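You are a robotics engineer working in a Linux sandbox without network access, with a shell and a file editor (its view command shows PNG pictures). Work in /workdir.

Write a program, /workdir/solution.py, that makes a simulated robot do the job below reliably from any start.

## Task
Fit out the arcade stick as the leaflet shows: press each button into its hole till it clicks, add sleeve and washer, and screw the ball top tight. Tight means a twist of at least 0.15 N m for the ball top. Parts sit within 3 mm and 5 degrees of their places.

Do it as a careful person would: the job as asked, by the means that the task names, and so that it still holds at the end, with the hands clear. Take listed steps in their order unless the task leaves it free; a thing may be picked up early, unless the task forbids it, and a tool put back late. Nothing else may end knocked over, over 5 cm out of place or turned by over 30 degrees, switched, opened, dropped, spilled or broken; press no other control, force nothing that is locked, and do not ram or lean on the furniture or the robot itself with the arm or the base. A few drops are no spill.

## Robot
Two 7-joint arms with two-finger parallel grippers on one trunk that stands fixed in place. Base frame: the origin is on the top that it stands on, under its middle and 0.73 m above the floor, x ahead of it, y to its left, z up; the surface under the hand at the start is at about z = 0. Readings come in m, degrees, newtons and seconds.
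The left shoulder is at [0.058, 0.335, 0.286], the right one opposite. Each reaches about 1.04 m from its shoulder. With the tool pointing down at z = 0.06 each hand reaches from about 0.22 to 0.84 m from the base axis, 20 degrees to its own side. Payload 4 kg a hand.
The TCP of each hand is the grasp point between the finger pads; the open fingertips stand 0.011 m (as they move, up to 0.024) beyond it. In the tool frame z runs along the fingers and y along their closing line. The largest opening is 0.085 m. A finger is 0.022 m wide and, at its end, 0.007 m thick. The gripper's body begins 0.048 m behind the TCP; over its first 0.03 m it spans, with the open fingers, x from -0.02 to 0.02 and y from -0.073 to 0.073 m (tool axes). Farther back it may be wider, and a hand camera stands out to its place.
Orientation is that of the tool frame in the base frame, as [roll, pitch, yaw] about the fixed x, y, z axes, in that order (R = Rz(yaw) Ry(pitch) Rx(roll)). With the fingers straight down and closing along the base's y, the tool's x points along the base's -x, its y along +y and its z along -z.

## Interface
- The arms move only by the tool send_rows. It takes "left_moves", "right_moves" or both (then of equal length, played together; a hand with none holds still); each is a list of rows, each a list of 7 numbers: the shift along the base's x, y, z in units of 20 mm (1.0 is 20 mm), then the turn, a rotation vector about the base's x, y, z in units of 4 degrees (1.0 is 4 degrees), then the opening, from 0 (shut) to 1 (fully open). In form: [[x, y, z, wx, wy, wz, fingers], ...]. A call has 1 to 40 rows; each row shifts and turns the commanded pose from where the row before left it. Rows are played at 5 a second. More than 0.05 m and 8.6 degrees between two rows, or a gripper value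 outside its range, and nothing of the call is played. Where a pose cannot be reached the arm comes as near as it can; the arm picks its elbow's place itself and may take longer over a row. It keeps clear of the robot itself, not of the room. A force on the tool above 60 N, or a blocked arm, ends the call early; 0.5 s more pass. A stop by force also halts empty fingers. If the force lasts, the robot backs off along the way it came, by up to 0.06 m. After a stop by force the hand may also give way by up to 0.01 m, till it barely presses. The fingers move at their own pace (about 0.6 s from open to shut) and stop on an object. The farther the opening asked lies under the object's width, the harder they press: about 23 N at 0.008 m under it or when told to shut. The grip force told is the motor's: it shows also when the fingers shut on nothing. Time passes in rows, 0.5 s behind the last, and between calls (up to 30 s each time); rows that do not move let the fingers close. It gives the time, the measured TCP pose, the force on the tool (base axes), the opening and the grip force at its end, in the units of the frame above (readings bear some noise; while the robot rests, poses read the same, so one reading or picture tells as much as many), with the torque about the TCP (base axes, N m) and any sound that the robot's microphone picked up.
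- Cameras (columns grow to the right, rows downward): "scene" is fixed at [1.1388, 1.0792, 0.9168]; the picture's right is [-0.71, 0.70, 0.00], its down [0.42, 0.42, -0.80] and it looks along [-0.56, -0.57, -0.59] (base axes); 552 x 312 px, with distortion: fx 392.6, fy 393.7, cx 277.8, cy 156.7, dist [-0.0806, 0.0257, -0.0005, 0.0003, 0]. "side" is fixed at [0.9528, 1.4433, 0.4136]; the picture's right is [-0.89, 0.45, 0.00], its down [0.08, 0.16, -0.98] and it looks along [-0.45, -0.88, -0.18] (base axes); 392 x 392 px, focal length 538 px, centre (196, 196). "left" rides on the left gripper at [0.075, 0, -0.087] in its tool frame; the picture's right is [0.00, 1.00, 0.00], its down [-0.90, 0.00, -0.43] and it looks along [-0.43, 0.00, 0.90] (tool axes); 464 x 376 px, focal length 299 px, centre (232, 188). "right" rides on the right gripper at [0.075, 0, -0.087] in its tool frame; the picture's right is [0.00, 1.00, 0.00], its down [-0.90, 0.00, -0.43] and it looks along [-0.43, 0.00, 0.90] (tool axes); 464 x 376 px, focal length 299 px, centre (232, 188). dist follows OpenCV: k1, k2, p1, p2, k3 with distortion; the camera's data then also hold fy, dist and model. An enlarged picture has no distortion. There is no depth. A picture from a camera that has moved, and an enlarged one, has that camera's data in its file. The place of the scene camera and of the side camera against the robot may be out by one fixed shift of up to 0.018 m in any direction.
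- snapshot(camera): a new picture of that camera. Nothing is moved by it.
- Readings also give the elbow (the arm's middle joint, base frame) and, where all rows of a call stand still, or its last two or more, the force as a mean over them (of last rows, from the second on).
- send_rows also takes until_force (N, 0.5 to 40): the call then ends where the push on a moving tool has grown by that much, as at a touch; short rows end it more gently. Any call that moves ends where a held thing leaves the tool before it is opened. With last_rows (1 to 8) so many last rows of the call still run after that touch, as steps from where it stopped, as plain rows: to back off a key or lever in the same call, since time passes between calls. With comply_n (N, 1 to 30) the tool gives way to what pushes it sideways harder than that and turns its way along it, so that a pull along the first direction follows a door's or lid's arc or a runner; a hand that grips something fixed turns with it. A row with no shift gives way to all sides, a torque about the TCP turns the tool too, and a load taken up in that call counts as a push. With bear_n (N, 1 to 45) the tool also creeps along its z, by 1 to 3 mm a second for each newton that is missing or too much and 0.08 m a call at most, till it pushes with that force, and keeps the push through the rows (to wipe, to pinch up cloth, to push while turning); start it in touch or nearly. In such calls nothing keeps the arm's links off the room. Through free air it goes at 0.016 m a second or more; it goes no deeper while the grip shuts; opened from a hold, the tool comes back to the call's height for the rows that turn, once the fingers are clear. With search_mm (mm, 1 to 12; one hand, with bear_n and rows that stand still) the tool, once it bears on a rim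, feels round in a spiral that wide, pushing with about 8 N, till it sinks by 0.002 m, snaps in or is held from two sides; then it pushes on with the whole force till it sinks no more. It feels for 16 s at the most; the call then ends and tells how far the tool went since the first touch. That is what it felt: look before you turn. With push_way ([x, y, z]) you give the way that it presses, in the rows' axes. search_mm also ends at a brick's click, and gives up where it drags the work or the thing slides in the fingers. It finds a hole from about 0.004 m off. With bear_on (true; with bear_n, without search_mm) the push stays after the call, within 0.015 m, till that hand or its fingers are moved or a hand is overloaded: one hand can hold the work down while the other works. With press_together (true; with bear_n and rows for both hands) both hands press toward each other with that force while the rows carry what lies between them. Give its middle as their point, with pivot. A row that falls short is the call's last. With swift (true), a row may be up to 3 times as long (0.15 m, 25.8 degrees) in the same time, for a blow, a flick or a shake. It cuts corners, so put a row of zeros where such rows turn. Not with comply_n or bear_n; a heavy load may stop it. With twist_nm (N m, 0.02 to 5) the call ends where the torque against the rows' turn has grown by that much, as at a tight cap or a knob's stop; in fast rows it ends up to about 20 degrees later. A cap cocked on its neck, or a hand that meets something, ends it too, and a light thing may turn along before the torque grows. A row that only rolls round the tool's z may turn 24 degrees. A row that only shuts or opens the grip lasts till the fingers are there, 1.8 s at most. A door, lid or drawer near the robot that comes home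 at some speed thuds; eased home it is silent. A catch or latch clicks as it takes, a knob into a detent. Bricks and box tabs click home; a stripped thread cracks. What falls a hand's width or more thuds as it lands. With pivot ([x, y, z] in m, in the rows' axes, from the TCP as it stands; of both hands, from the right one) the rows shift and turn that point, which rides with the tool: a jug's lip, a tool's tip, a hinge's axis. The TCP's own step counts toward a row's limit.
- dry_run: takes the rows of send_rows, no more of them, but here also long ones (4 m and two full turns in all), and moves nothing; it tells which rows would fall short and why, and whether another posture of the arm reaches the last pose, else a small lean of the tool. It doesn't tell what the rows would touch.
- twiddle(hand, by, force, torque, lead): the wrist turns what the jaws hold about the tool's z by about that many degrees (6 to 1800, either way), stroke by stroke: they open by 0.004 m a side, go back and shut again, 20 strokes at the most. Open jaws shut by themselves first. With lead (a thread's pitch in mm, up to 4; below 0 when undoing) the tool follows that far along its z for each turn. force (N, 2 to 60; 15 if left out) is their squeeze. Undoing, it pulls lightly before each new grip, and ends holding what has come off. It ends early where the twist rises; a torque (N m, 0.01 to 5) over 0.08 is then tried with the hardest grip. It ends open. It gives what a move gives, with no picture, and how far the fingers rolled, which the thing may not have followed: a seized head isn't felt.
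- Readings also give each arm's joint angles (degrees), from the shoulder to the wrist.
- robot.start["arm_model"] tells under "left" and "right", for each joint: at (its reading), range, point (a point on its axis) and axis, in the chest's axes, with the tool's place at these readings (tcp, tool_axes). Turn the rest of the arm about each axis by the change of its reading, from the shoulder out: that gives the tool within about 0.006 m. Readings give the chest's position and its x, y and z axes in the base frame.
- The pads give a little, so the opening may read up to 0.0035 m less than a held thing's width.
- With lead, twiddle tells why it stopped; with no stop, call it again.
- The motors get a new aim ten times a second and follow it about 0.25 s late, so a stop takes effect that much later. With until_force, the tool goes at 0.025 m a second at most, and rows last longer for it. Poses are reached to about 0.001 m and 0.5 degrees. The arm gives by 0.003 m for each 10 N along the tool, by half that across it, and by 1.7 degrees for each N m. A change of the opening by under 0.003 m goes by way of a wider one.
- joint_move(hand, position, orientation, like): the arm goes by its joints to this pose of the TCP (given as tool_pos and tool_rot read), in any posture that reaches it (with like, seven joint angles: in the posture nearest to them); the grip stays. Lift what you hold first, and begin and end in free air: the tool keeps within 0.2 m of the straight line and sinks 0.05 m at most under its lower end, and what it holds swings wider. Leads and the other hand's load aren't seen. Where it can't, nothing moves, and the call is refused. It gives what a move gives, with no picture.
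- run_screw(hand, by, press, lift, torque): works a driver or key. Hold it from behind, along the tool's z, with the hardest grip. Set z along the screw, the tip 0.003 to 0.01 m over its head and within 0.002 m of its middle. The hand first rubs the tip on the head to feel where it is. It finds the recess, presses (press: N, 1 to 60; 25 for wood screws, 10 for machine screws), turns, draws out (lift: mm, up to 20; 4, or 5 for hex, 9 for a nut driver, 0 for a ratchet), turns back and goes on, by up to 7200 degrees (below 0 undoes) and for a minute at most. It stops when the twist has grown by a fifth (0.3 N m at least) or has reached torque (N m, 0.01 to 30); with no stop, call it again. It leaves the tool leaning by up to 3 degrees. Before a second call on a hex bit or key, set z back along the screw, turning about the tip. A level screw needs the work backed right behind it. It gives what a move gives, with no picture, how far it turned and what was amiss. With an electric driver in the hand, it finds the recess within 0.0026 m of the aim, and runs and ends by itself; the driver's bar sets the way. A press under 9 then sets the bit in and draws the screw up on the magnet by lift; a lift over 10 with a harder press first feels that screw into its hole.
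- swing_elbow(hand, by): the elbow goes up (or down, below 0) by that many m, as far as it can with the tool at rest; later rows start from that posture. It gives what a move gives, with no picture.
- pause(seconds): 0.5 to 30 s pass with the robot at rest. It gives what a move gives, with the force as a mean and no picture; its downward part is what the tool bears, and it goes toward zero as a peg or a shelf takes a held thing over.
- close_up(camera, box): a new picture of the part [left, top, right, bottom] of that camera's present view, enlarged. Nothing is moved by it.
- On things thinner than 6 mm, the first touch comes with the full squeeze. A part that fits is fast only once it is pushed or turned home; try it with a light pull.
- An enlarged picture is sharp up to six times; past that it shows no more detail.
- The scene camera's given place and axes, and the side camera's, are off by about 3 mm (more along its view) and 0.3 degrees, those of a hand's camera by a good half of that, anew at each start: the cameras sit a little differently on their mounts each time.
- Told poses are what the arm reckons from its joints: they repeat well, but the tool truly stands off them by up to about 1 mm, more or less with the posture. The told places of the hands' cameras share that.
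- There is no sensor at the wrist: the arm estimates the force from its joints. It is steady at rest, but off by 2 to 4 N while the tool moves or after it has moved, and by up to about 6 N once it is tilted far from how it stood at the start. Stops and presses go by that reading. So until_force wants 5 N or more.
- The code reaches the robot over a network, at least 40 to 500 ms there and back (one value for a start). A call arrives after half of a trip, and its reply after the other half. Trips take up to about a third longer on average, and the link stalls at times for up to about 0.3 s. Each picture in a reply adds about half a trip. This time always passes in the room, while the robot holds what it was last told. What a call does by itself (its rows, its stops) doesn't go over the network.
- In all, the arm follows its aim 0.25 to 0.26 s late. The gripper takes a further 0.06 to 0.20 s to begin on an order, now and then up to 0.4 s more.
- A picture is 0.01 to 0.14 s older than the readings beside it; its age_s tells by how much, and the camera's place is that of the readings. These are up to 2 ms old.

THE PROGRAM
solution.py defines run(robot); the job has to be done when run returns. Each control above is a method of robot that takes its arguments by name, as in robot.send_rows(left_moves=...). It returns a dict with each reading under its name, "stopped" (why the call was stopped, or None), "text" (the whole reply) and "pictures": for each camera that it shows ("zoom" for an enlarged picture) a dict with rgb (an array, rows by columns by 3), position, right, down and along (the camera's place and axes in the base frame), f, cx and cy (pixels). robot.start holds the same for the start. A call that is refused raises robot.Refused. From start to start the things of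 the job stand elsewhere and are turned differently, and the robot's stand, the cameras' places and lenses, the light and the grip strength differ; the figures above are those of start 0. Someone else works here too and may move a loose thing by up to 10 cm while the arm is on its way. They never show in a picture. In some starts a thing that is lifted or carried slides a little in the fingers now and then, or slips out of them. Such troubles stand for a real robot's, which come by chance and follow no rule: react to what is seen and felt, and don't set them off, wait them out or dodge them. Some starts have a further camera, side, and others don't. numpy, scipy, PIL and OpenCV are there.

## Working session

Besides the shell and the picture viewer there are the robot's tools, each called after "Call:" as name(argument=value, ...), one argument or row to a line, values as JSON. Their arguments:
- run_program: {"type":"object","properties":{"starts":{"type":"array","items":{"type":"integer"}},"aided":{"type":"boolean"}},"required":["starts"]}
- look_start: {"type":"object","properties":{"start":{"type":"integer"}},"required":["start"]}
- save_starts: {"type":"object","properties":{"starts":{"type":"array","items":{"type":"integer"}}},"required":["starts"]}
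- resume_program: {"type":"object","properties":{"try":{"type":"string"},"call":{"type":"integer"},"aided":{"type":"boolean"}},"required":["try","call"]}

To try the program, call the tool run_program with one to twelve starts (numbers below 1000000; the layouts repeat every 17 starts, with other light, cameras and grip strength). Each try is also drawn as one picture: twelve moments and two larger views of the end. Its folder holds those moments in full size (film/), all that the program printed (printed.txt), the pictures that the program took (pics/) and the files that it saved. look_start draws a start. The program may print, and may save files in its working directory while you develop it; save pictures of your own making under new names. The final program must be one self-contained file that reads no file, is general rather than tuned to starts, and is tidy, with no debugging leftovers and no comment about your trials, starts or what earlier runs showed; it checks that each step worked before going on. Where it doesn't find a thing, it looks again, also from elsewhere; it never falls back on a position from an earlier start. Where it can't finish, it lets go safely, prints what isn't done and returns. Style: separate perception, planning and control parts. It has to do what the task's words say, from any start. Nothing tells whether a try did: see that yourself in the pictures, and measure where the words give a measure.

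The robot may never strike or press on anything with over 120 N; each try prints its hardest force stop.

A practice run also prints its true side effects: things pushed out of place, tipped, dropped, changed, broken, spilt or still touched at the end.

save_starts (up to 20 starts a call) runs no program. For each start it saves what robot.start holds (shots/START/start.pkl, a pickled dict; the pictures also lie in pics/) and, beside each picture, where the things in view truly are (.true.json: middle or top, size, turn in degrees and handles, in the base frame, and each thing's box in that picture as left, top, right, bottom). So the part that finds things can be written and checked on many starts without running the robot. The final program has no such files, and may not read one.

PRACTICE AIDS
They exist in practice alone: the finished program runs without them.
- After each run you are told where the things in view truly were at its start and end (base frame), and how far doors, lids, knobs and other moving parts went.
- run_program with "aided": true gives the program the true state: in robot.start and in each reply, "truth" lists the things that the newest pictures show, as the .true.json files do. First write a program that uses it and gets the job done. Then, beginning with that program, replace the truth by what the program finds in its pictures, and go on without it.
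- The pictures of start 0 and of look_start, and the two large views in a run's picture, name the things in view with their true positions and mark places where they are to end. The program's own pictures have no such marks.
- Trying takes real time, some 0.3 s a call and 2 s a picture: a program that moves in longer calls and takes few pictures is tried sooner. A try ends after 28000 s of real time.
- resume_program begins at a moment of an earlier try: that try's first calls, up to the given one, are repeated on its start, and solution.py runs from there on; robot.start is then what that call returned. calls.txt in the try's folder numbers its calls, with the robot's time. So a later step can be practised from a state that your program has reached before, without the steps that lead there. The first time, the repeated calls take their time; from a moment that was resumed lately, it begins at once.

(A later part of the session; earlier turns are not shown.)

View /workdir/tmp/a.png

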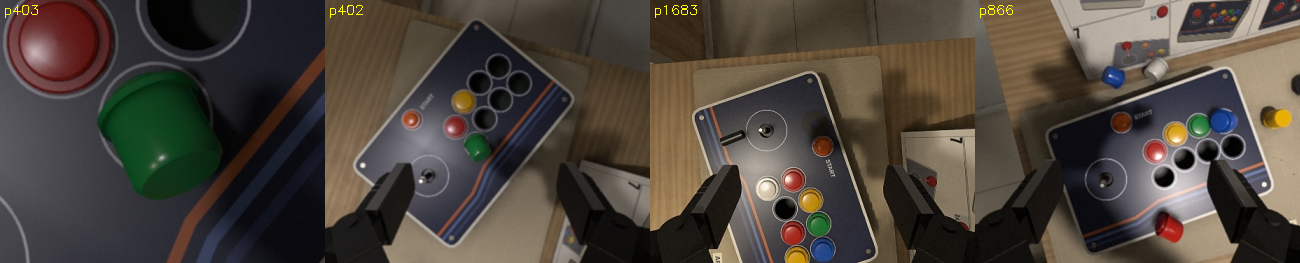

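```bash
cd /workdir; wc -l src/*.py; cat dev/build.sh; cat src/10_common.py
```

```text
   267 src/10_common.py
    97 src/20_view.py
   116 src/22_edges.py
   185 src/24_parts.py
   156 src/26_scene.py
   597 src/30_planning.py
   213 src/40_control.py
   250 src/50_lookout.py
   420 src/60_job.py
  2301 total
#!/bin/bash
cd /workdir; cat src/*.py "$@" > solution.py
"""Fit out the arcade stick: nine snap-in buttons, shaft sleeve, dust washer and ball top.

The file has five parts: what the things look like, perception, planning, control and the job.
Lengths are in metres, and angles in radians unless a name or a comment says degrees.
"""
import re
from dataclasses import dataclass, field
from functools import cached_property

import cv2
import numpy as np
from scipy import ndimage
from scipy.sparse.csgraph import dijkstra
from scipy.spatial.transform import Rotation

# ======================================================================================
# Geometry and the things of the job
# ======================================================================================

UP = np.array([0.0, 0.0, 1.0])


def unit(v):
    v = np.asarray(v, float)
    return v / np.maximum(np.linalg.norm(v, axis=-1, keepdims=True), 1e-12)


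def length(v):
    return np.linalg.norm(v, axis=-1)


def turn(rotvec):
    """Rotation matrices from rotation vectors."""
    return Rotation.from_rotvec(rotvec).as_matrix()


def spin(axis, angles):
    """Rotation matrices about one axis, for many angles."""
    k = np.cross(np.eye(3), axis)
    angles = np.asarray(angles, float)[..., None, None]
    return np.eye(3) + np.sin(angles) * k + (1 - np.cos(angles)) * (k @ k)


def rotvec_of(matrix):
    return Rotation.from_matrix(matrix).as_rotvec()


def angle_between(a, b):
    """In degrees."""
    return np.degrees(np.arccos(np.clip(np.sum(unit(a) * unit(b), -1), -1, 1)))


def frame_about(axis):
    """A rotation whose third column is the axis."""
    z = unit(axis)
    x = unit(np.cross([0.0, 1.0, 0.0] if abs(z[2]) > 0.7 else UP, z))
    return np.column_stack([x, np.cross(z, x), z])


def align(a, b):
    """The shortest rotation that takes direction a to direction b."""
    normal = np.cross(a, b)
    if length(normal) < 1e-9:
        normal = frame_about(a)[:, 0]
    return turn(unit(normal) * np.radians(angle_between(a, b)))


def direction(azimuth, tilt):
    """Unit vector that leans from the vertical by tilt toward azimuth (both in degrees)."""
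    a, t = np.radians(azimuth), np.radians(tilt)
    return np.array([np.cos(a) * np.sin(t), np.sin(a) * np.sin(t), np.cos(t)])


@dataclass(frozen=True, eq=False)
class Pose:
    """A frame: its origin p and its axes R (columns)."""
    p: np.ndarray
    R: np.ndarray

    def to_world(self, points):
        return self.p + np.asarray(points) @ self.R.T

    def to_local(self, points):
        return (np.asarray(points) - self.p) @ self.R

    def shifted(self, by):
        return Pose(self.p + by, self.R)


class Shape:
    """A solid of revolution, given in mm. Heights run along its axis from the point where it is gripped."""

    def __init__(self, profile, rims, bite, rests, max_lean):
        self.profile = np.array(profile) / 1000             # corners (radius, height) from the bottom up
        self.rims = np.reshape(rims, (-1, 2)) / 1000        # the circles that show as edges
        self.bite = bite / 1000                             # how far the fingertips reach past the grip point
        self.rests = rests                                  # degrees from upright at which it stays lying
        self.max_lean = max_lean                            # degrees that the tool may lean while fitting it
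        self.radius = self.profile[:, 0].max()
        self.width = 2 * self.radius
        self.bottom, self.top = self.profile[[0, -1], 1]
        self.walls = [(a, b) for a, b in zip(self.profile, self.profile[1:]) if b[1] > a[1]]


def button_shape(flange):
    body, plunger = flange - 2.1, flange - 4.1
    foot = [(body - 2, -25.5), (body, -22.7)]
    collar = [(body, -1.5), (flange, -1.5), (flange, 1.4), (flange - 0.9, 2.3), (plunger + 0.3, 2.3)]
    cap = [(plunger, 5.1), (plunger - 1.1, 5.9)]
    return Shape(foot + collar + [(plunger, 2.3)] + cap, rims=foot + collar + cap, bite=4.5, rests=(0, 86), max_lean=30)


BIG_BUTTON, START_BUTTON = button_shape(16.5), button_shape(13.5)
SLEEVE = Shape([(6.55, -25), (6.55, 6.3), (5.85, 7)], rims=[(4.8, -25), (6.55, -25), (6.55, 6.3), (5.85, 7), (4.8, 7)],
               bite=6, rests=(0, 90), max_lean=50)
WASHER = Shape([(19, -1), (19, 1)], rims=[(19, -1), (19, 1), (7.2, 1)], bite=3.5, rests=(0,), max_lean=20)
BALL = Shape([(17.5, -16.5), (17.5, 17.5)], rims=[], bite=9, rests=(0, 65, 90), max_lean=0)
SHAPES = dict(red=BIG_BUTTON, yellow=BIG_BUTTON, green=BIG_BUTTON, blue=BIG_BUTTON, white=BIG_BUTTON,
              start=START_BUTTON, sleeve=SLEEVE, washer=WASHER, ball=BALL)

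MAT_THICKNESS = 0.006
CASE_HALF = np.array([0.145, 0.098])
CASE_HEIGHT = 0.052
PANEL_HEIGHT = MAT_THICKNESS + CASE_HEIGHT
STUD_TOP = 0.035    # over the panel

# The printed rings on the panel (x, y, radius), in the case's frame, which has z = 0 on the panel.
RINGS = np.array([[-82, 0, 29.6], [-34, 70, 15.05],
                  [-2, 14, 17.75], [34, 28, 17.75], [70, 28, 17.75], [106, 22, 17.75],
                  [-2, -25, 17.75], [34, -11, 17.75], [70, -11, 17.75], [106, -17, 17.75]]) / 1000
STICK = 0

# The leaflet's steps in order: the kind of part, its ring, and the height of its grip point when home.
STEPS = (("start", 1, 0.002),
         ("red", 2, 0.002), ("yellow", 3, 0.002), ("green", 4, 0.002), ("blue", 5, 0.002),
         ("white", 6, 0.002), ("blue", 7, 0.002), ("red", 8, 0.002), ("yellow", 9, 0.002),
         ("sleeve", STICK, 0.019), ("washer", STICK, 0.001), ("ball", STICK, 0.0425))

# The leaflet's frame lies in the middle of its lower edge, x along that edge and y toward the wall.
LEAFLET_HALF_WIDTH = 0.21
LEAFLET_TOP = np.array([0.0, 0.159, 0.265])
# Its drawings: left, right, bottom and top in mm from the lower left corner, and how dark each is.
LEAFLET_DRAWINGS = ((34, 116, 192, 241, 1), (153, 272, 179, 215, 0.6), (300, 387, 192, 241, 0.5),
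                    (32, 118, 103, 152, 0.5), (176, 274, 90, 147, 0.6), (310, 410, 90, 147, 0.6),
                    (39, 135, 6, 49, 0.6), (149, 253, 15, 78, 1), (290, 389, 5, 72, 1))


@dataclass(eq=False)
class Part:
    kind: str
    centre: np.ndarray      # the grip point
    axis: np.ndarray
    score: float = 0.0      # the share of its edges that were found in the picture
    shown: float = 0.0      # mm of its edges that the picture should show

    def evidence(self, charge=0.3):
        """The length of edge that was found, less a charge on all that was looked for."""
        return self.shown * (self.score - charge)

    def flipped(self):
        return Part(self.kind, 2 * self.middle - self.centre, -self.axis, self.score)

    @property
    def shape(self):
        return SHAPES[self.kind]

    @cached_property
    def frame(self):
        return Pose(self.centre, frame_about(self.axis))

    @property
    def middle(self):
        return self.centre + self.axis * (self.shape.bottom + self.shape.top) / 2

    @property
    def tilt(self):
        return angle_between(self.axis, UP)

    def overhang(self, way):
        """How far it stands out from its grip point in a direction."""
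        if self.shape is BALL:
            return BALL.radius
        along = self.axis @ way
        return (self.shape.profile @ [np.sqrt(max(1 - along ** 2, 0)), along]).max()

    @property
    def lowest(self):
        """Height of its lowest point."""
        return self.centre[2] - self.overhang(-UP)

    @property
    def span(self):
        """Its extent along y, which for a held part is the fingers' closing line."""
        return self.overhang([0, 1, 0]) + self.overhang([0, -1, 0])

    def in_frame(self, pose):
        return Part(self.kind, pose.to_local(self.centre), self.axis @ pose.R, self.score)

    def out_of_frame(self, pose):
        return Part(self.kind, pose.to_world(self.centre), pose.R @ self.axis, self.score)


@dataclass
class World:
    """What is known about the table. Perception fills it in and planning reads it."""
    case: Pose = None
    leaflet: Pose = None
    loose: list = field(default_factory=list)       # parts, in the base frame
    fitted: list = field(default_factory=list)      # parts, in the case's frame
    cloth: list = field(default_factory=list)       # spots (x, y) covered by cloth
    level: list = field(default_factory=list)       # spots seen to be bare and level
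    table: list = field(default_factory=list)       # spots where things have stood, so there is table there
    doubts: list = field(default_factory=list)      # points where a part was seen that could not be taken

    @property
    def parts(self):
        return self.loose + [part.out_of_frame(self.case) for part in self.fitted]

    def loose_ones(self, kind):
        return [part for part in self.loose if part.kind == kind]

    def missing(self, kind):
        return sum(step[0] == kind for step in STEPS) - sum(part.kind == kind for part in self.loose + self.fitted)

    def replace(self, old, new):
        self.loose[self.loose.index(old)] = new
        return new

    def home(self, step, height=None):
        """Where the part of this step belongs, or its pose with the grip point at another height over the panel."""
        kind, ring, seated = step
        return Part(kind, np.r_[RINGS[ring, :2], seated if height is None else height], UP).out_of_frame(self.case)

    def floor_under(self, part):
        if self.over_case(part.centre):
            return self.case.to_world(self.case.to_local(part.centre) * [1, 1, 0])[2]
        return MAT_THICKNESS if part.lowest > MAT_THICKNESS / 2 else 0.0

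    def over_case(self, points, border=0.0):
        if self.case is None:
            return np.zeros(np.shape(points)[:-1], bool)
        return (np.abs(self.case.to_local(points)[..., :2]) < CASE_HALF + border).all(-1)


# The gripper, in the tool frame.
FULL_GAP = 0.0852
FINGER_HALF_WIDTH = 0.011
CAMERA_PLACE = np.array([0.075, 0.0, -0.087])
CAMERA_AXES = np.array([[0.0, 1.0, 0.0], [-0.9021, 0.0, -0.4316], [-0.4316, 0.0, 0.9021]])


def tip_reach(gap):
    """How far the fingertips stand beyond the TCP; the fingers swing on parallel links."""
    return np.sqrt(0.05715 ** 2 - (gap / 2 - 0.0049) ** 2) - 0.03274


def finger_boxes(gap):
    """Lower and upper corners of boxes that make up the two fingers."""
    y, z, w = gap / 2, tip_reach(gap), FINGER_HALF_WIDTH
    one = np.array([[[-w, y, z - 0.038], [w, y + 0.007, z]],
                    [[-w, y + 0.007, z - 0.04], [w, y + 0.0135, z - 0.006]],
                    [[-0.019, max(y - 0.012, min(y, 0.007)), z - 0.075], [0.019, y + 0.032, z - 0.04]]])
    other = one.copy()
    other[:, :, 1] = -one[:, ::-1, 1]
    return np.concatenate([one, other])
```

```bash
cd /workdir; cat src/60_job.py
```

```text
TRIES_PER_STEP = 16
SEARCHES_PER_STEP = 4
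TIGHT = 0.28        # N m; well over the 0.15 that counts as tight
THREAD_PITCH = 1.0  # mm
LOOKING_GAP = 0.055  # the camera looks between the fingers


class Job:
    """Takes the leaflet's steps in their order, and checks each before it goes on."""

    def __init__(self, robot):
        self.world = World()
        self.rig = Rig(robot, self.world)
        self.lookout = Lookout(robot, self.rig)
        self.done = 0           # steps that are finished; a further fitted part is in place but not yet fast
        self.lost_at = None     # where a part was last seen that has gone missing since
        self.setbacks = 0       # in this step
        self.regrips = 0        # in this step
        self.misses = 0         # of the ball top on its stud
        self.tight = False      # whether the ball top has stood the twist

    @property
    def arm(self):
        return self.rig.working

    def noise(self, count):
        """Random costs, so that a try after a setback differs from the one before."""
        return self.rig.rng.random(count) * min(0.8 * (self.setbacks + max(self.regrips - 2, 0)), 3)

    # ---- Getting hold of a part

    def doubt(self, part, why):
        """Forgets a loose part that is not as it was thought to be, so that it is looked for anew."""
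        if part in self.world.loose:
            self.world.loose.remove(part)
        self.world.doubts.append(part.middle)
        self.lost_at = part.middle
        return Setback(why)

    def fitters(self, step):
        """Shoulders of the arms that can put in this step's part from a plain grip."""
        shape, found = SHAPES[step[0]], []
        for arm in (self.rig.working, self.rig.idle):
            obstacles = self.rig.obstacles(arm, other_posture=np.zeros(7))
            if any(plan_insertion(obstacles, arm.q, plain_grip(step[0], lean), step)
                   for lean in {0, min(shape.max_lean, 19), -min(shape.max_lean, 19)}):
                found.append(arm.chain.shoulder)
        return found or [self.arm.chain.shoulder]

    def plan_fetch(self, part, step):
        """Grasps of a part, and whether it can go straight in from them or has to be set down in a better way."""
        rig, work, shoulders = self.rig, [part.centre, self.world.home(step).centre], self.fitters(step)

        def direct(arm, obstacles):
            if part.shape is BALL and part.tilt > 1:
                return []
            return plan_pick(obstacles, arm.q, part, part.shape.max_lean,
                             lambda held, q: plan_insertion(obstacles.without(part), q, held, step), self.noise)

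        def to_table(obstacles, *tilts):
            return lambda held, q: plan_put_down(obstacles.without(part), q, held, shoulders, tilts, self.noise)

        def by_way_of_table(tilt):
            return lambda arm, obstacles: plan_pick(obstacles, arm.q, part, 135 if tilt else 90,
                                                    to_table(obstacles, tilt), self.noise)

        def into_the_open(arm, obstacles):
            return plan_pinch(obstacles, arm.q, part, to_table(obstacles, *part.shape.rests, part.tilt), self.noise)

        may_stay = any(shoulder is self.arm.chain.shoulder for shoulder in shoulders)
        for switch in (False, True) if may_stay else (True,):
            for plan in (direct, *map(by_way_of_table, part.shape.rests), into_the_open):
                grasps = rig.choose(plan, work, switch)
                if grasps:
                    return grasps, plan is direct
        raise self.doubt(part, "no arm can get hold of the part")

    def approach(self, part, step):
        """Brings the open fingers over a part, with a fresh look at it and at what lies around it."""
        looked_from = None
        for _ in range(5):
            grasps, direct = self.plan_fetch(part, step)
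            arm = self.arm
            if looked_from is None and not arm.mount.any() and self.lookout.calibrate():
                continue
            grasp = grasps[self.rig.reach(arm, [g.reach for g in grasps])]
            if (looked_from and length(looked_from.p - arm.pose.p) < 0.025
                    and length(rotvec_of(looked_from.R.T @ arm.pose.R)) < 0.6):
                return part, grasp, direct
            if arm.gap < LOOKING_GAP - 0.002:
                arm.set_gap(LOOKING_GAP)
            seen = self.lookout.confirm(part)
            if seen is None:
                raise self.doubt(part, "the part is not where it was")
            if length(seen.middle - part.middle) > 0.008 and (part.shape is BALL or part.shape is SLEEVE and seen.tilt > 45):
                raise Setback("the part has moved")
            if looked_from is None:
                self.lookout.scan(near=seen.middle)
            part, looked_from = seen, arm.pose
        raise self.doubt(part, "the hand found no steady way to the part")

    def pick(self, part, grasp):
        arm, world, (least, most) = self.arm, self.world, grasp.widths
        arm.set_gap(most + APPROACH_PLAY)
        hover, goal = arm.aim, arm.corrected(grasp.reach.pose)
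        touched = arm.feel(goal.shifted(0.003 * UP), 7.0) or arm.feel(goal.shifted(-0.006 * grasp.low * UP), step=0.001)
        if touched and (arm.aim.p - goal.p)[2] > (0.005 if grasp.low else 0.002):
            arm.move(hover)
            raise self.doubt(part, "the fingers met something on their way down")
        if touched:
            arm.move(arm.aim.shifted((tip_reach(least) - tip_reach(arm.gap) + 0.0003) * UP))
        arm.set_gap(0)
        if not least - 0.0045 < arm.gap < most + 0.003:
            arm.set_gap(most + APPROACH_PLAY)
            arm.move(hover)
            raise self.doubt(part, "the fingers did not close on the part")
        world.loose.remove(part)
        if part.tilt < 1 and part.shape is not WASHER and not world.over_case(part.centre):
            world.level.append(part.centre[:2])
        arm.held = grasp.held
        arm.move(hover, step=0.008)
        self.lookout.check_grip()

    def put_down(self, step):
        """Sets the held part on a free and level spot, as upright as the grip allows."""
        arm, rig = self.arm, self.rig
        reaches = plan_put_down(rig.obstacles(arm), arm.q, arm.held, self.fitters(step),
                                (*arm.held.shape.rests, arm.load.tilt), self.noise)
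        if not reaches:
            raise Setback("there is no place to set the part down")
        reach = reaches[rig.reach(arm, reaches)]
        target = arm.held.out_of_frame(reach.pose)
        self.lookout.check_grip()
        hover, goal = arm.aim, arm.corrected(pose_for(arm.held, target, reach.pose.R))
        if not arm.feel(goal.shifted(0.005 * UP), 7.0):
            arm.feel(goal.shifted(-0.011 * UP), 5.0, step=0.0012)
        elif (arm.aim.p - goal.p)[2] > 0.009:
            arm.move(hover)
            self.world.level = [spot for spot in self.world.level if length(spot - target.centre[:2]) > 0.04]
            raise Setback("something lies where the part was to be set down")
        self.let_go()
        arm.move(hover, step=0.008)

    def let_go(self):
        part = self.arm.load
        self.arm.release(max(self.arm.gap, part.shape.width) + RELEASE_PLAY)
        self.lookout.add_part(part)

    # ---- Putting it in

    def height(self):
        """Of the held part's grip point over the panel."""
        return self.world.case.to_local(self.arm.load.centre)[2]

    def carry(self, step):
        """Takes the held part over its place; tells whether the grip allows it to be put in."""
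        arm = self.arm
        for _ in range(4):
            reaches = self.rig.choose(lambda _, obstacles: plan_insertion(obstacles, arm.q, arm.held, step),
                                      [self.world.home(step).centre], switch=False)
            if not reaches:
                return False
            self.rig.reach(arm, reaches)
            self.lookout.check_grip()
            if self.lookout.track_case() and angle_between(arm.load.axis, self.world.case.R[:, 2]) < 9:
                return True
        raise Setback("the part could not be brought over its place")

    def line_up(self, step):
        """Brings the held part, by sight, to just over its hole or the stud."""
        arm, height = self.arm, FITTINGS[self.arm.held.shape].entry + 0.005
        for _ in range(3):
            arm.move(arm.corrected(pose_for(arm.held, self.world.home(step, height), arm.pose.R)))
            self.lookout.check_grip()
            if not self.lookout.track_case():
                raise Setback("the case has moved")
            if length(arm.load.centre - self.world.home(step, height).centre) < 0.0015:
                break
        arm.move(arm.corrected(pose_for(arm.held, self.world.home(step, height - 0.002), arm.pose.R)))

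    def insert(self, step):
        """Lowers the held part into its hole or onto the shaft; tells whether it went in."""
        arm, fitting, normal = self.arm, FITTINGS[self.arm.held.shape], self.world.case.R[:, 2]
        for _ in range(3):
            self.line_up(step)
            goal = release_pose(self.rig.obstacles(arm), arm.q, arm.held, step, arm.pose.R)
            if goal is None:
                return False
            over, goal = arm.aim, arm.corrected(goal)
            arm.feel(goal, step=0.002)
            if self.height() > fitting.caught:
                arm.search(-normal, 3)
                if self.height() < fitting.caught and arm.held.shape is not BALL:
                    arm.feel(arm.aim.shifted(normal * min((goal.p - arm.aim.p) @ normal, -0.0002)), step=0.002)
            if self.height() < fitting.caught:
                return True
            arm.move(over, step=0.004)
        self.misses += arm.held.shape is BALL
        return False

    def leave_in_place(self, step):
        """Lets go of the part that has gone in; from now on it counts as part of the case."""
        arm, shape = self.arm, self.arm.held.shape
        if shape is BALL:
            off_axis = arm.pose.R[:, 0] * arm.held.centre[0]
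            self.world.fitted.append(arm.load.in_frame(self.world.case))
            if length(off_axis) > 0.0008:
                arm.release(shape.width + RELEASE_PLAY)
                arm.move(arm.aim.shifted(off_axis))
            self.twist()
        else:
            self.world.fitted.append(self.world.home(step).in_frame(self.world.case))
            arm.release(shape.width + RELEASE_PLAY)
        arm.move(arm.aim.shifted(0.045 * self.world.case.R[:, 2]), step=0.008)

    # ---- Making it fast

    def not_in_place(self, step, seen):
        """Takes the last fitted part back among the loose ones, as it was seen or as lost."""
        self.world.fitted.pop()
        if seen is None or self.lookout.add_part(seen) is None:
            self.lost_at = self.world.home(step).centre
        return Setback("the part is not in its place")

    def press(self, step):
        """Presses a button that rests in its hole till it clicks."""
        rig, world = self.rig, self.world
        reaches = rig.choose(lambda arm, obstacles: plan_press(obstacles, arm.q, world.home(step)), [world.case.p])
        if not reaches:
            raise Setback("no arm can press the button")
        arm, planned = self.arm, world.home(step)
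        rig.rise(arm)
        arm.set_gap(0)
        for _ in range(3):
            reach = reaches[rig.reach(arm, reaches)]
            if self.lookout.track_case():
                break
        if length(world.home(step).centre - planned.centre) > 0.005:
            raise Setback("the case has moved")
        seen, home = self.lookout.check_place(step), world.home(step)
        offset = seen and home.frame.to_local(seen.centre)
        if seen is None or length(offset[:2]) > 0.004 or offset[2] > 0.016 or angle_between(seen.axis, home.axis) > 16:
            raise self.not_in_place(step, seen)
        hover, top = arm.aim, arm.corrected(reach.pose.shifted(home.centre - planned.centre))
        arm.sounds.clear()
        for force in (9, 22, 36):
            arm.move(top.shifted((max(offset[2], 0) + 0.005) * home.axis))
            arm.feel(top.shifted(-0.016 * home.axis), force, step=0.0015)
            if any("snap" in sound for sound in arm.sounds):
                arm.move(hover, step=0.008)
                return
        arm.move(hover, step=0.008)
        seen = self.lookout.check_place(step)
        if seen is None or length(seen.centre - home.centre) > 0.0015 or angle_between(seen.axis, home.axis) > 4:
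            raise Setback("the button did not click")

    def look_at_place(self, step):
        """The part of this step as it sits, from up to three sides; raises a setback unless it is near its place."""
        views, seen = [], None
        for _ in range(3):
            home = self.world.home(step)
            if self.lookout.look_at(home.centre, (0.22, 0.28, 0.34), 35, views):
                views.append(self.arm.snapshot())
                self.lookout.track_case()
                seen, home = self.lookout.check_place(step) or seen, self.world.home(step)
                slack = 0.007 if home.shape is BALL else 0.0025
                if seen and length(seen.centre - home.centre) < slack and angle_between(seen.axis, home.axis) < 10:
                    return seen
        raise self.not_in_place(step, seen)

    def twist(self):
        """Screws the ball top down till a further try no longer turns it."""
        self.tight = False
        for _ in range(8):
            rolled = self.arm.twiddle(1800, TIGHT, THREAD_PITCH)
            if rolled is not None and rolled < 45:
                self.tight = True
                break
        self.arm.set_gap(BALL.width + APPROACH_PLAY + 0.004)

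    def screw(self, step):
        """Checks the ball top; if it is on its stud but not tight, takes hold of it again and turns it on."""
        seen = self.look_at_place(step)
        if self.tight and length(seen.centre - self.world.home(step).centre) < 0.0025:
            return
        held, world = plain_grip("ball", 0), self.world
        reaches = self.rig.choose(
            lambda arm, obstacles: plan_insertion(obstacles.without(seen), arm.q, held, step), [world.case.p])
        if reaches:
            arm = self.arm
            arm.set_gap(BALL.width + APPROACH_PLAY)
            self.rig.reach(arm, reaches)
            hover = arm.aim
            if self.lookout.track_case():
                target = world.home(step, world.case.to_local(seen.centre)[2])
                if not arm.feel(arm.corrected(pose_for(held, target, arm.pose.R)), 7.0):
                    self.twist()
                arm.move(Pose(hover.p, arm.aim.R), step=0.008)
        raise Setback("the ball top had to be turned again")

    # ---- The steps

    def find(self, step):
        """Looks for the step's part, unless it is known. One that turns up in the step's place is left there."""
        world, home = self.world, self.world.home(step)
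        if self.lost_at is None and world.loose_ones(home.kind):
            return
        first, self.lost_at = [] if self.lost_at is None else [self.lost_at * [1, 1, 0] + 0.02 * UP], None
        self.lookout.search([home.kind], first, fallen=True)
        if not world.loose_ones(home.kind):
            world.loose.clear()
            world.doubts.clear()
            raise Setback("the part was not found")
        for part in world.loose_ones(home.kind):
            if length(part.middle - home.middle) < 0.009:
                world.loose.remove(part)
                world.fitted.append(home.in_frame(world.case))
                return

    def next_part(self, step):
        """The loose part that is best taken for a step, with its attitude made sure of."""
        world, parts = self.world, self.world.loose_ones(step[0])
        costs = [p.tilt / 90 + length(p.centre - world.case.p) + 12 * max(0.66 - p.score, 0) for p in parts]
        part = parts[np.argmin(costs + self.noise(len(parts)))]
        if part.shape is SLEEVE and 45 < part.tilt < 135:
            return self.lookout.inspect_sleeve(part)
        if part.shape is BALL:
            part = self.lookout.inspect_ball(part)
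            if self.misses and part.tilt < 1:
                self.misses = 0
                return world.replace(part, Part(part.kind, part.centre, direction(0, 70), part.score))
        return part

    def attempt(self, step):
        """Takes a step on from however far it has got; tells whether it is finished."""
        self.lookout.case_is_fresh = False
        if len(self.world.fitted) == self.done and self.arm.held is None:
            self.find(step)
        if len(self.world.fitted) == self.done:
            direct = True
            if self.arm.held is None:
                part, grasp, direct = self.approach(self.next_part(step), step)
                self.pick(part, grasp)
            if not (direct and self.carry(step) and self.insert(step)):
                self.put_down(step)
                self.regrips += 1
                return False
            self.leave_in_place(step)
        shape = SHAPES[step[0]]
        if shape is BALL:
            self.screw(step)
        elif shape in (SLEEVE, WASHER):
            self.look_at_place(step)
        else:
            self.press(step)
        return True

    def note_slip(self, step):
        """A part that slipped right over its place may have dropped into it; any other has to be looked for."""
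        lost, home = self.arm.load, self.world.home(step)
        self.arm.held = None
        if length((lost.centre - home.centre)[:2]) < 0.012:
            self.world.fitted.append(home.in_frame(self.world.case))
        else:
            self.lost_at = lost.centre

    def take_step(self, step):
        self.setbacks = self.regrips = self.lookout.vain_searches = 0
        self.world.doubts.clear()
        for _ in range(TRIES_PER_STEP):
            try:
                if self.attempt(step):
                    return True
            except Setback as setback:
                print(f"Step {self.done + 1} ({step[0]}): {setback}.")
                self.setbacks += 1
                if isinstance(setback, Slipped):
                    self.note_slip(step)
            if self.lookout.vain_searches == SEARCHES_PER_STEP:
                break
        return False

    def prepare(self):
        """Finds the leaflet, the case and the parts."""
        world = self.world
        self.lookout.locate_leaflet()
        self.rig.park(self.rig.idle, [world.leaflet.to_world([u, v, 0]) for u, v in NEAR_AIMS])
        self.lookout.measure_leaflet()
        self.lookout.locate_case()
        self.lookout.calibrate()
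        self.lookout.search(SHAPES)

    def withdraw(self):
        """Sets down what may still be held and takes the hands clear."""
        arm = self.arm
        try:
            if arm.held is not None:
                try:
                    self.put_down(STEPS[self.done])
                except Setback:
                    arm.feel(arm.aim.shifted((-0.005 - arm.load.lowest) * UP), 5.0)
                    self.let_go()
            self.rig.park(arm, [self.world.case.p if self.world.case else arm.pose.p])
        except Setback as setback:
            print(f"The hand stays where it is: {setback}.")

    def run(self):
        try:
            self.prepare()
            while self.done < len(STEPS) and self.take_step(STEPS[self.done]):
                self.done += 1
        except Setback as setback:
            print(f"Cannot begin: {setback}.")
        self.withdraw()
        undone = [step[0] for step in STEPS[self.done:]]
        print("Not done: " + ", ".join(undone) if undone else "The arcade stick is fitted out.")


def run(robot):
    Job(robot).run()
```

```bash
cd /workdir; sed -n 1,330p src/30_planning.py
```

```text
# ======================================================================================
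# Planning
# ======================================================================================

HOVER = 0.108           # the hand and its load travel above this height, which clears the things on the table
MAX_SLANT = 62          # degrees that the tool may point away from straight down
APPROACH_PLAY = 0.011   # how much wider than a part the fingers stand when they come for it
RELEASE_PLAY = 0.005    # and when they let go of it


@dataclass(frozen=True)
class Fitting:
    """Heights of a part's grip point over the panel on its way in."""
    entry: float        # where it first meets its hole or the shaft
    caught: float       # where it can no longer miss
    releases: tuple     # where it may be let go, the best first
    tilts: tuple = (0,)     # degrees by which it may be askew


BUTTON_FITTING = Fitting(0.0255, 0.0200, (0.007, 0.0105, 0.014, 0.018))
FITTINGS = {BIG_BUTTON: BUTTON_FITTING, START_BUTTON: BUTTON_FITTING,
            SLEEVE: Fitting(0.060, 0.046, (0.019, 0.027, 0.035)),
            WASHER: Fitting(0.036, 0.024, (0.007, 0.012, 0.018), tilts=(0, 6)),
            BALL: Fitting(0.051, 0.0485, (0.044,))}


def apply(R, v):
    return np.einsum("...ij,...j->...i", R, v)


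class Chain:
    """Kinematics of one arm, for many postures at once."""
    SWIVELS = np.radians(np.arange(-100, 101, 20))

    def __init__(self, model, chest):
        self.limits = np.radians(model["range"])
        self.points = chest.to_world(model["point"])
        self.axes = unit(model["axis"]) @ chest.R.T
        self.tcp = chest.to_world(model["tcp"])
        self.tool = chest.R @ Rotation.from_matrix(np.transpose(model["tool_axes"])).as_matrix()
        straight = self.forward(-np.radians(model["at"])[None])
        self.tcp, self.tool, self.points, self.axes = (x[0] for x in straight)
        self.signs = np.sign([a[2] if i % 2 == 0 else a[1] for i, a in enumerate(self.axes)])
        self.shoulder = self.points[1]

    def forward(self, q):
        """TCP, tool axes, joint points and joint axes of the postures q."""
        R, t = np.tile(np.eye(3), (len(q), 1, 1)), np.zeros((len(q), 3))
        points, axes = [], []
        for i in range(7):
            points.append(R @ self.points[i] + t)
            axes.append(R @ self.axes[i])
            R = R @ spin(self.axes[i], q[:, i])
            t = points[-1] - R @ self.points[i]
        return R @ self.tcp + t, R @ self.tool, np.stack(points, 1), np.stack(axes, 1)

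    def pose(self, q):
        p, R, _, _ = self.forward(q[None])
        return Pose(p[0], R[0])

    def track(self, q, p, R, steps=4):
        """Takes the postures q to the poses (p, R) by least joint motion; tells which arrive."""
        for step in range(steps + 1):
            tcp, tool, points, axes = self.forward(q)
            twist = 0.5 * np.cross(tool, R, axis=1).sum(2)
            error = np.concatenate([p - tcp, 0.3 * twist], 1)
            if step < steps:
                J = np.concatenate([np.cross(axes, tcp[:, None] - points), 0.3 * axes], 2)
                normal = J.transpose(0, 2, 1) @ J + 2e-5 * np.eye(6)
                dq = (J @ np.linalg.solve(normal, error[..., None]))[..., 0]
                q = q + dq * np.minimum(1, 0.4 / (np.abs(dq).max(1, keepdims=True) + 1e-9))
        return q, length(error) < 5e-4

    def slack(self, q):
        """Degrees left to the nearest joint limit; a stretched elbow counts as a limit."""
        room = np.degrees(np.minimum(q - self.limits[:, 0], self.limits[:, 1] - q))
        bend = np.degrees(q[:, 3])
        room[:, 3] = np.minimum(bend - 14, 3 * (np.degrees(self.limits[3, 1]) - bend))
        return room.min(1)

    def solve(self, p, R):
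        """Postures that reach the poses (p, R), and for each the number of its pose."""
        upper, fore = np.diff(self.points[[1, 3, 5], 2])
        reach = p - R[:, :, 2] * (self.tcp[2] - self.points[5, 2]) - self.shoulder
        index = np.repeat(np.flatnonzero((length(reach) > 0.22) & (length(reach) < upper + fore)),
                          len(self.SWIVELS))
        if not len(index):
            return np.zeros((0, 7)), index
        swivel = np.resize(self.SWIVELS, len(index))[:, None]
        span, n = length(reach[index])[:, None], unit(reach[index])
        side = unit(np.cross(UP, n))
        out = np.cos(swivel) * np.cross(n, side) + np.sin(swivel) * side
        along = (upper ** 2 - fore ** 2 + span ** 2) / (2 * span)
        z = (along * n + np.sqrt(np.maximum(upper ** 2 - along ** 2, 0)) * out) / upper
        y = np.cross(out, n)
        arm = np.stack([np.cross(y, z), y, z], 2)
        bend = np.arccos(np.clip((span[:, 0] ** 2 - upper ** 2 - fore ** 2) / (2 * upper * fore), -1, 1))
        wrist = (arm @ spin([0.0, 1.0, 0.0], bend)).transpose(0, 2, 1) @ R[index] @ self.tool.T
        q = np.concatenate([np.column_stack([self._zyz(arm, a), bend, self._zyz(wrist, b)])
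                            for a in (1, -1) for b in (1, -1)]) * self.signs
        index = np.tile(index, 4)
        keep = self.slack(q) > -10
        q, arrived = self.track(q[keep], p[index[keep]], R[index[keep]], 3)
        good = arrived & (self.slack(q) > 3)
        return q[good], index[keep][good]

    @staticmethod
    def _zyz(M, sign):
        return np.column_stack([np.arctan2(sign * M[:, 1, 2], sign * M[:, 0, 2]),
                                sign * np.arccos(np.clip(M[:, 2, 2], -1, 1)),
                                np.arctan2(sign * M[:, 2, 1], -sign * M[:, 2, 0])])

    def links(self, q):
        """Shoulder, elbow, wrist, the root of the gripper, the TCP and the camera of each posture."""
        tcp, tool, points, _ = self.forward(q)
        return np.stack([points[:, 1], points[:, 3], points[:, 5], tcp - 0.11 * tool[:, :, 2], tcp,
                         tcp + tool @ np.array([0.07, 0.0, -0.12])], 1)

    @cached_property
    def rest_postures(self):
        """Postures with the hand near the shoulder and well over the table."""
        azimuth, radius, height, yaw, pitch = (x.ravel() for x in np.meshgrid(
            np.sign(self.shoulder[1]) * np.arange(-60, 121, 20), (0.2, 0.27, 0.35), (0.19, 0.26, 0.34),
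            (-90, 0, 90, 180), (0, 25)))
        p = self.shoulder * [1, 1, 0] + radius[:, None] * direction(azimuth, 0 * azimuth + 90).T + height[:, None] * UP
        q = self.solve(p, tool_axes(azimuth + yaw, pitch))[0]
        return q[self.slack(q) > 8]


def box_distance(local, low, high):
    d = np.maximum(low - local, local - high)
    return length(np.maximum(d, 0)) + np.minimum(d.max(-1), 0)


def cylinder_distance(points, base, axis, radius, bottom, top):
    offset = points - base
    h = offset @ axis
    out = np.sqrt(np.maximum(np.einsum("...i,...i", offset, offset) - h * h, 0)) - radius
    over = np.maximum(bottom - h, h - top)
    return np.hypot(np.maximum(out, 0), np.maximum(over, 0)) + np.minimum(np.maximum(out, over), 0)


def segment_distance(points, a, b):
    t = np.clip(np.sum((points - a) * (b - a), -1) / np.sum((b - a) ** 2, -1), 0, 1)
    return length(points - a - t[..., None] * (b - a))


def outside_hull(spots, corners):
    """How far spots (x, y) lie outside the convex hull of others; below 0 inside."""
    hull = cv2.convexHull(np.array(corners, np.float32))[:, 0].astype(float)
    outward = unit(np.roll(hull, -1, 0) - hull)[:, ::-1] * [1, -1]
    return (spots @ outward.T - np.sum(hull * outward, 1)).max(-1)


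def part_distance(points, part):
    if part.shape is BALL:
        return length(points - part.centre) - BALL.radius
    return np.min([cylinder_distance(points, part.centre, part.axis, max(a[0], b[0]), a[1], b[1])
                   for a, b in part.shape.walls], 0)


def hand_spheres(gap):
    """Spheres (x, y, z, radius) that cover the gripper and its camera, in the tool frame."""
    y, z = gap / 2, tip_reach(gap)
    finger = [(x, y + dy, z - dz, 0.0) for x in (-FINGER_HALF_WIDTH, 0.0, FINGER_HALF_WIDTH)
              for dy, dz in ((0, 0), (0.007, 0), (0.0135, 0.007))]
    finger += [(x, y + 0.0065, z - dz, 0.007) for x in (-0.005, 0.005) for dz in (0.016, 0.026, 0.036)]
    finger += [(0, y + 0.015, z - 0.055, 0.02), (0, (y + 0.065) / 2, -0.05, 0.023), (0, 0.054, -0.078, 0.023)]
    finger = np.array(finger)
    body = [(0, 0, -0.075, 0.03), (0, 0, -0.115, 0.04), (0, 0, -0.155, 0.042), (-0.04, 0, -0.1, 0.026),
            (0.079, 0, -0.1, 0.028), (0.05, 0, -0.115, 0.016),
            (0.06, -0.028, -0.153, 0.024), (0.06, 0.028, -0.153, 0.024)]
    return np.concatenate([finger, finger * [1, -1, 1, 1], body])


def load_spheres(held):
    """Spheres that cover a held part, in the tool frame."""
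    shape = held.shape
    if shape in (BALL, WASHER):
        return np.array([[*held.centre, shape.radius]])
    heights = np.linspace(shape.bottom + 0.6 * shape.radius, shape.top - 0.5 * shape.radius, 3)
    return np.array([[*(held.centre + h * held.axis), 1.15 * shape.radius] for h in heights])


def place_spheres(p, R, spheres):
    return p[:, None] + np.einsum("nij,kj->nki", R, spheres[:, :3])


def lowest_point(p, R, spheres):
    return (place_spheres(p, R, spheres)[..., 2] - spheres[:, 3]).min(1)


class Obstacles:
    """Distance to all that one arm must not touch. Things known only roughly are padded."""

    def __init__(self, world, own, other_links, parts, floor=MAT_THICKNESS):
        self.world, self.own, self.other_links, self.parts, self.floor = world, own, other_links, parts, floor

    def without(self, part):
        others = [p for p in self.parts if p.kind != part.kind or length(p.centre - part.centre) > 0.012]
        return Obstacles(self.world, self.own, self.other_links, others, self.floor)

    def with_floor(self, height):
        return Obstacles(self.world, self.own, self.other_links, self.parts, height)

    def robot(self, points):
        """The post between the arms and the other arm."""
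        a = self.other_links
        found = [cylinder_distance(points, np.zeros(3), UP, 0.051, 0.0, 0.09),
                 box_distance(points, np.array([-0.11, -0.036, 0.075]), np.array([0.074, 0.036, 0.125])),
                 segment_distance(points, np.array([0.0, 0.0, 0.11]), np.array([-0.24, 0.0, 1.05])) - 0.05,
                 segment_distance(points, a[0] * [1, 1, 0], a[0]) - 0.07,
                 segment_distance(points, a[0], a[1]) - 0.085, segment_distance(points, a[1], a[2]) - 0.08,
                 segment_distance(points, a[2], a[3]) - 0.075, segment_distance(points, a[3], a[4]) - 0.095,
                 length(points - a[5]) - 0.08]
        return np.min(found, 0)

    def room(self, points):
        """The table, the leaflet's stand, the wall with its shelf behind it, and the next workplace."""
        found = points[..., 2] - self.floor
        if self.world.leaflet is None:
            return found
        local = self.world.leaflet.to_local(points)
        slope = unit(LEAFLET_TOP)
        sheet = local[..., 2] * slope[1] - local[..., 1] * slope[2]
        stand = np.max([sheet, np.abs(local[..., 0]) - LEAFLET_HALF_WIDTH, local[..., 2] - LEAFLET_TOP[2]], 0)
        shelf = box_distance(local, np.array([-9, -0.04, 0.63]), np.array([9, 9, 9]))
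        brackets = box_distance(local, np.array([-9, 0.14, 0.5]), np.array([9, 9, 9]))
        neighbour = box_distance(local, np.array([0.7, -9, -9]), np.array([9, 9, 0.28]))
        return np.min([found, stand - 0.008, 0.175 - local[..., 1], shelf, brackets, neighbour], 0)

    def things(self, points):
        """The case with its shaft and the parts; beyond 0.06 m the distance to a part is not told."""
        world, found = self.world, np.full(points.shape[:-1], np.inf)
        if world.case is not None:
            local = world.case.to_local(points)
            found = np.minimum(box_distance(local, np.r_[-CASE_HALF, -PANEL_HEIGHT], np.r_[CASE_HALF, 0]),
                               cylinder_distance(local, np.r_[RINGS[STICK, :2], 0], UP, 0.0045, 0, STUD_TOP))
        for part in self.parts:
            near = (np.abs(points - part.centre) < 0.1).all(-1)
            found[near] = np.minimum(found[near], part_distance(points[near], part))
        return found

    def cloth(self, points):
        """A rough distance to the heap of cloth, which is soft and only better avoided."""
        if len(self.world.cloth) < 8:
            return np.full(points.shape[:-1], np.inf)
        return np.maximum(0.45 * points[..., 2] + 0.9 * outside_hull(points[..., :2], self.world.cloth),
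                          points[..., 2] - 0.11)

    def clearance(self, points, radii):
        """Least distance from each row of spheres to anything."""
        found = np.minimum(np.minimum(self.robot(points), self.room(points)), self.things(points))
        return (found - radii).min(-1)

    def hand_clearance(self, p, R, spheres):
        points = place_spheres(p, R, spheres)
        column = segment_distance(points, self.own.shoulder * [1, 1, 0], self.own.shoulder) - 0.062
        return np.minimum(self.clearance(points, spheres[:, 3]), (column - spheres[:, 3]).min(-1))

    def arm_clearance(self, q):
        links = self.own.links(q)
        points = np.concatenate([links[:, [i]] + t[:, None] * (links[:, [i + 1]] - links[:, [i]])
                                 for i, t in enumerate((np.linspace(0.3, 1, 6), np.linspace(0.2, 1, 5),
                                                        np.array([0.25, 0.5])))], 1)
        found = np.minimum(self.robot(points), self.room(points))
        found = np.minimum(found, points[..., 2] - 0.1)
        return np.minimum(found.min(1) - 0.048, segment_distance(links[:, 5], links[:, 0], links[:, 1]) - 0.095)

    def posture_clearance(self, q, spheres):
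        p, R, _, _ = self.own.forward(q)
        return np.minimum(self.hand_clearance(p, R, spheres), self.arm_clearance(q))


@dataclass
class Reach:
    """A way to bring the tool to a pose: the posture over it, from where it goes straight in."""
    cost: float
    hover: np.ndarray
    pose: Pose
    clearance: float
    index: int      # of the pose among those offered


def travel_time(a, b):
    return np.degrees(np.abs(a - b)).max(-1) / 20


def rank_reaches(obstacles, q_now, p, R, back, spheres, cost=0.0, need=0.001, count=6):
    """The best ways to reach one of the poses (p, R), each from a hover at p + back."""
    if not len(p):
        return []
    chain = obstacles.own
    back, cost = np.broadcast_to(back, p.shape), np.broadcast_to(cost, len(p))
    clear = obstacles.hand_clearance(p, R, spheres)
    index = np.flatnonzero(clear > need)
    if back.any():
        for share in (0.15, 0.35, 0.65, 1.0):
            index = index[obstacles.hand_clearance(p[index] + share * back[index], R[index], spheres) > need]
    softness = (obstacles.cloth(place_spheres(p, R, spheres)) - spheres[:, 3]).min(1)
    cost = cost + 150 * np.maximum(0.012 - clear, 0) + 60 * np.maximum(0.01 - softness, 0)
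    index = index[np.argsort(cost[index], kind="stable")]
    for batch in np.array_split(index, max(1, len(index) // 150)):
        hover, which = chain.solve(p[batch] + back[batch], R[batch])
        which = batch[which]
        if not len(which):
            continue
        q, arrived = chain.track(hover, p[which], R[which])
        slack = np.minimum(chain.slack(hover), chain.slack(q))
        room = np.minimum(obstacles.arm_clearance(hover), obstacles.arm_clearance(q))
        elbow = chain.links(q)[:, 1, 2]
        wrist = np.degrees(np.minimum(np.abs(q[:, 5]), np.abs(hover[:, 5])))
        total = (cost[which] + 0.25 * travel_time(hover, q_now) + 0.15 * np.maximum(18 - slack, 0)
                 + 40 * np.maximum(0.05 - room, 0) + 3 * np.maximum(0.58 - elbow, 0)
                 + 0.08 * np.maximum(20 - wrist, 0) + 0.5 * travel_time(hover, q))
        good = np.flatnonzero(arrived & (slack > 4) & (room > 0.004))
        good = good[np.argsort(total[good])]
        good = good[np.sort(np.unique(which[good], return_index=True)[1])][:count]
        if len(good):
            return [Reach(total[k], hover[k], Pose(p[i], R[i]), clear[i], i) for k, i in zip(good, which[good])]
    return []


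def tool_axes(yaw, pitch):
    """Fingers down, the camera looking toward yaw, then tipped that way by pitch (degrees)."""
    return spin(UP, np.radians(yaw)) @ spin([0.0, 1.0, 0.0], -np.radians(pitch)) @ np.diag([-1.0, 1.0, -1.0])


def plan_route(obstacles, start, goal, spheres, rng):
    """Postures that lead from start to goal along straight lines in joint space, or None."""
```

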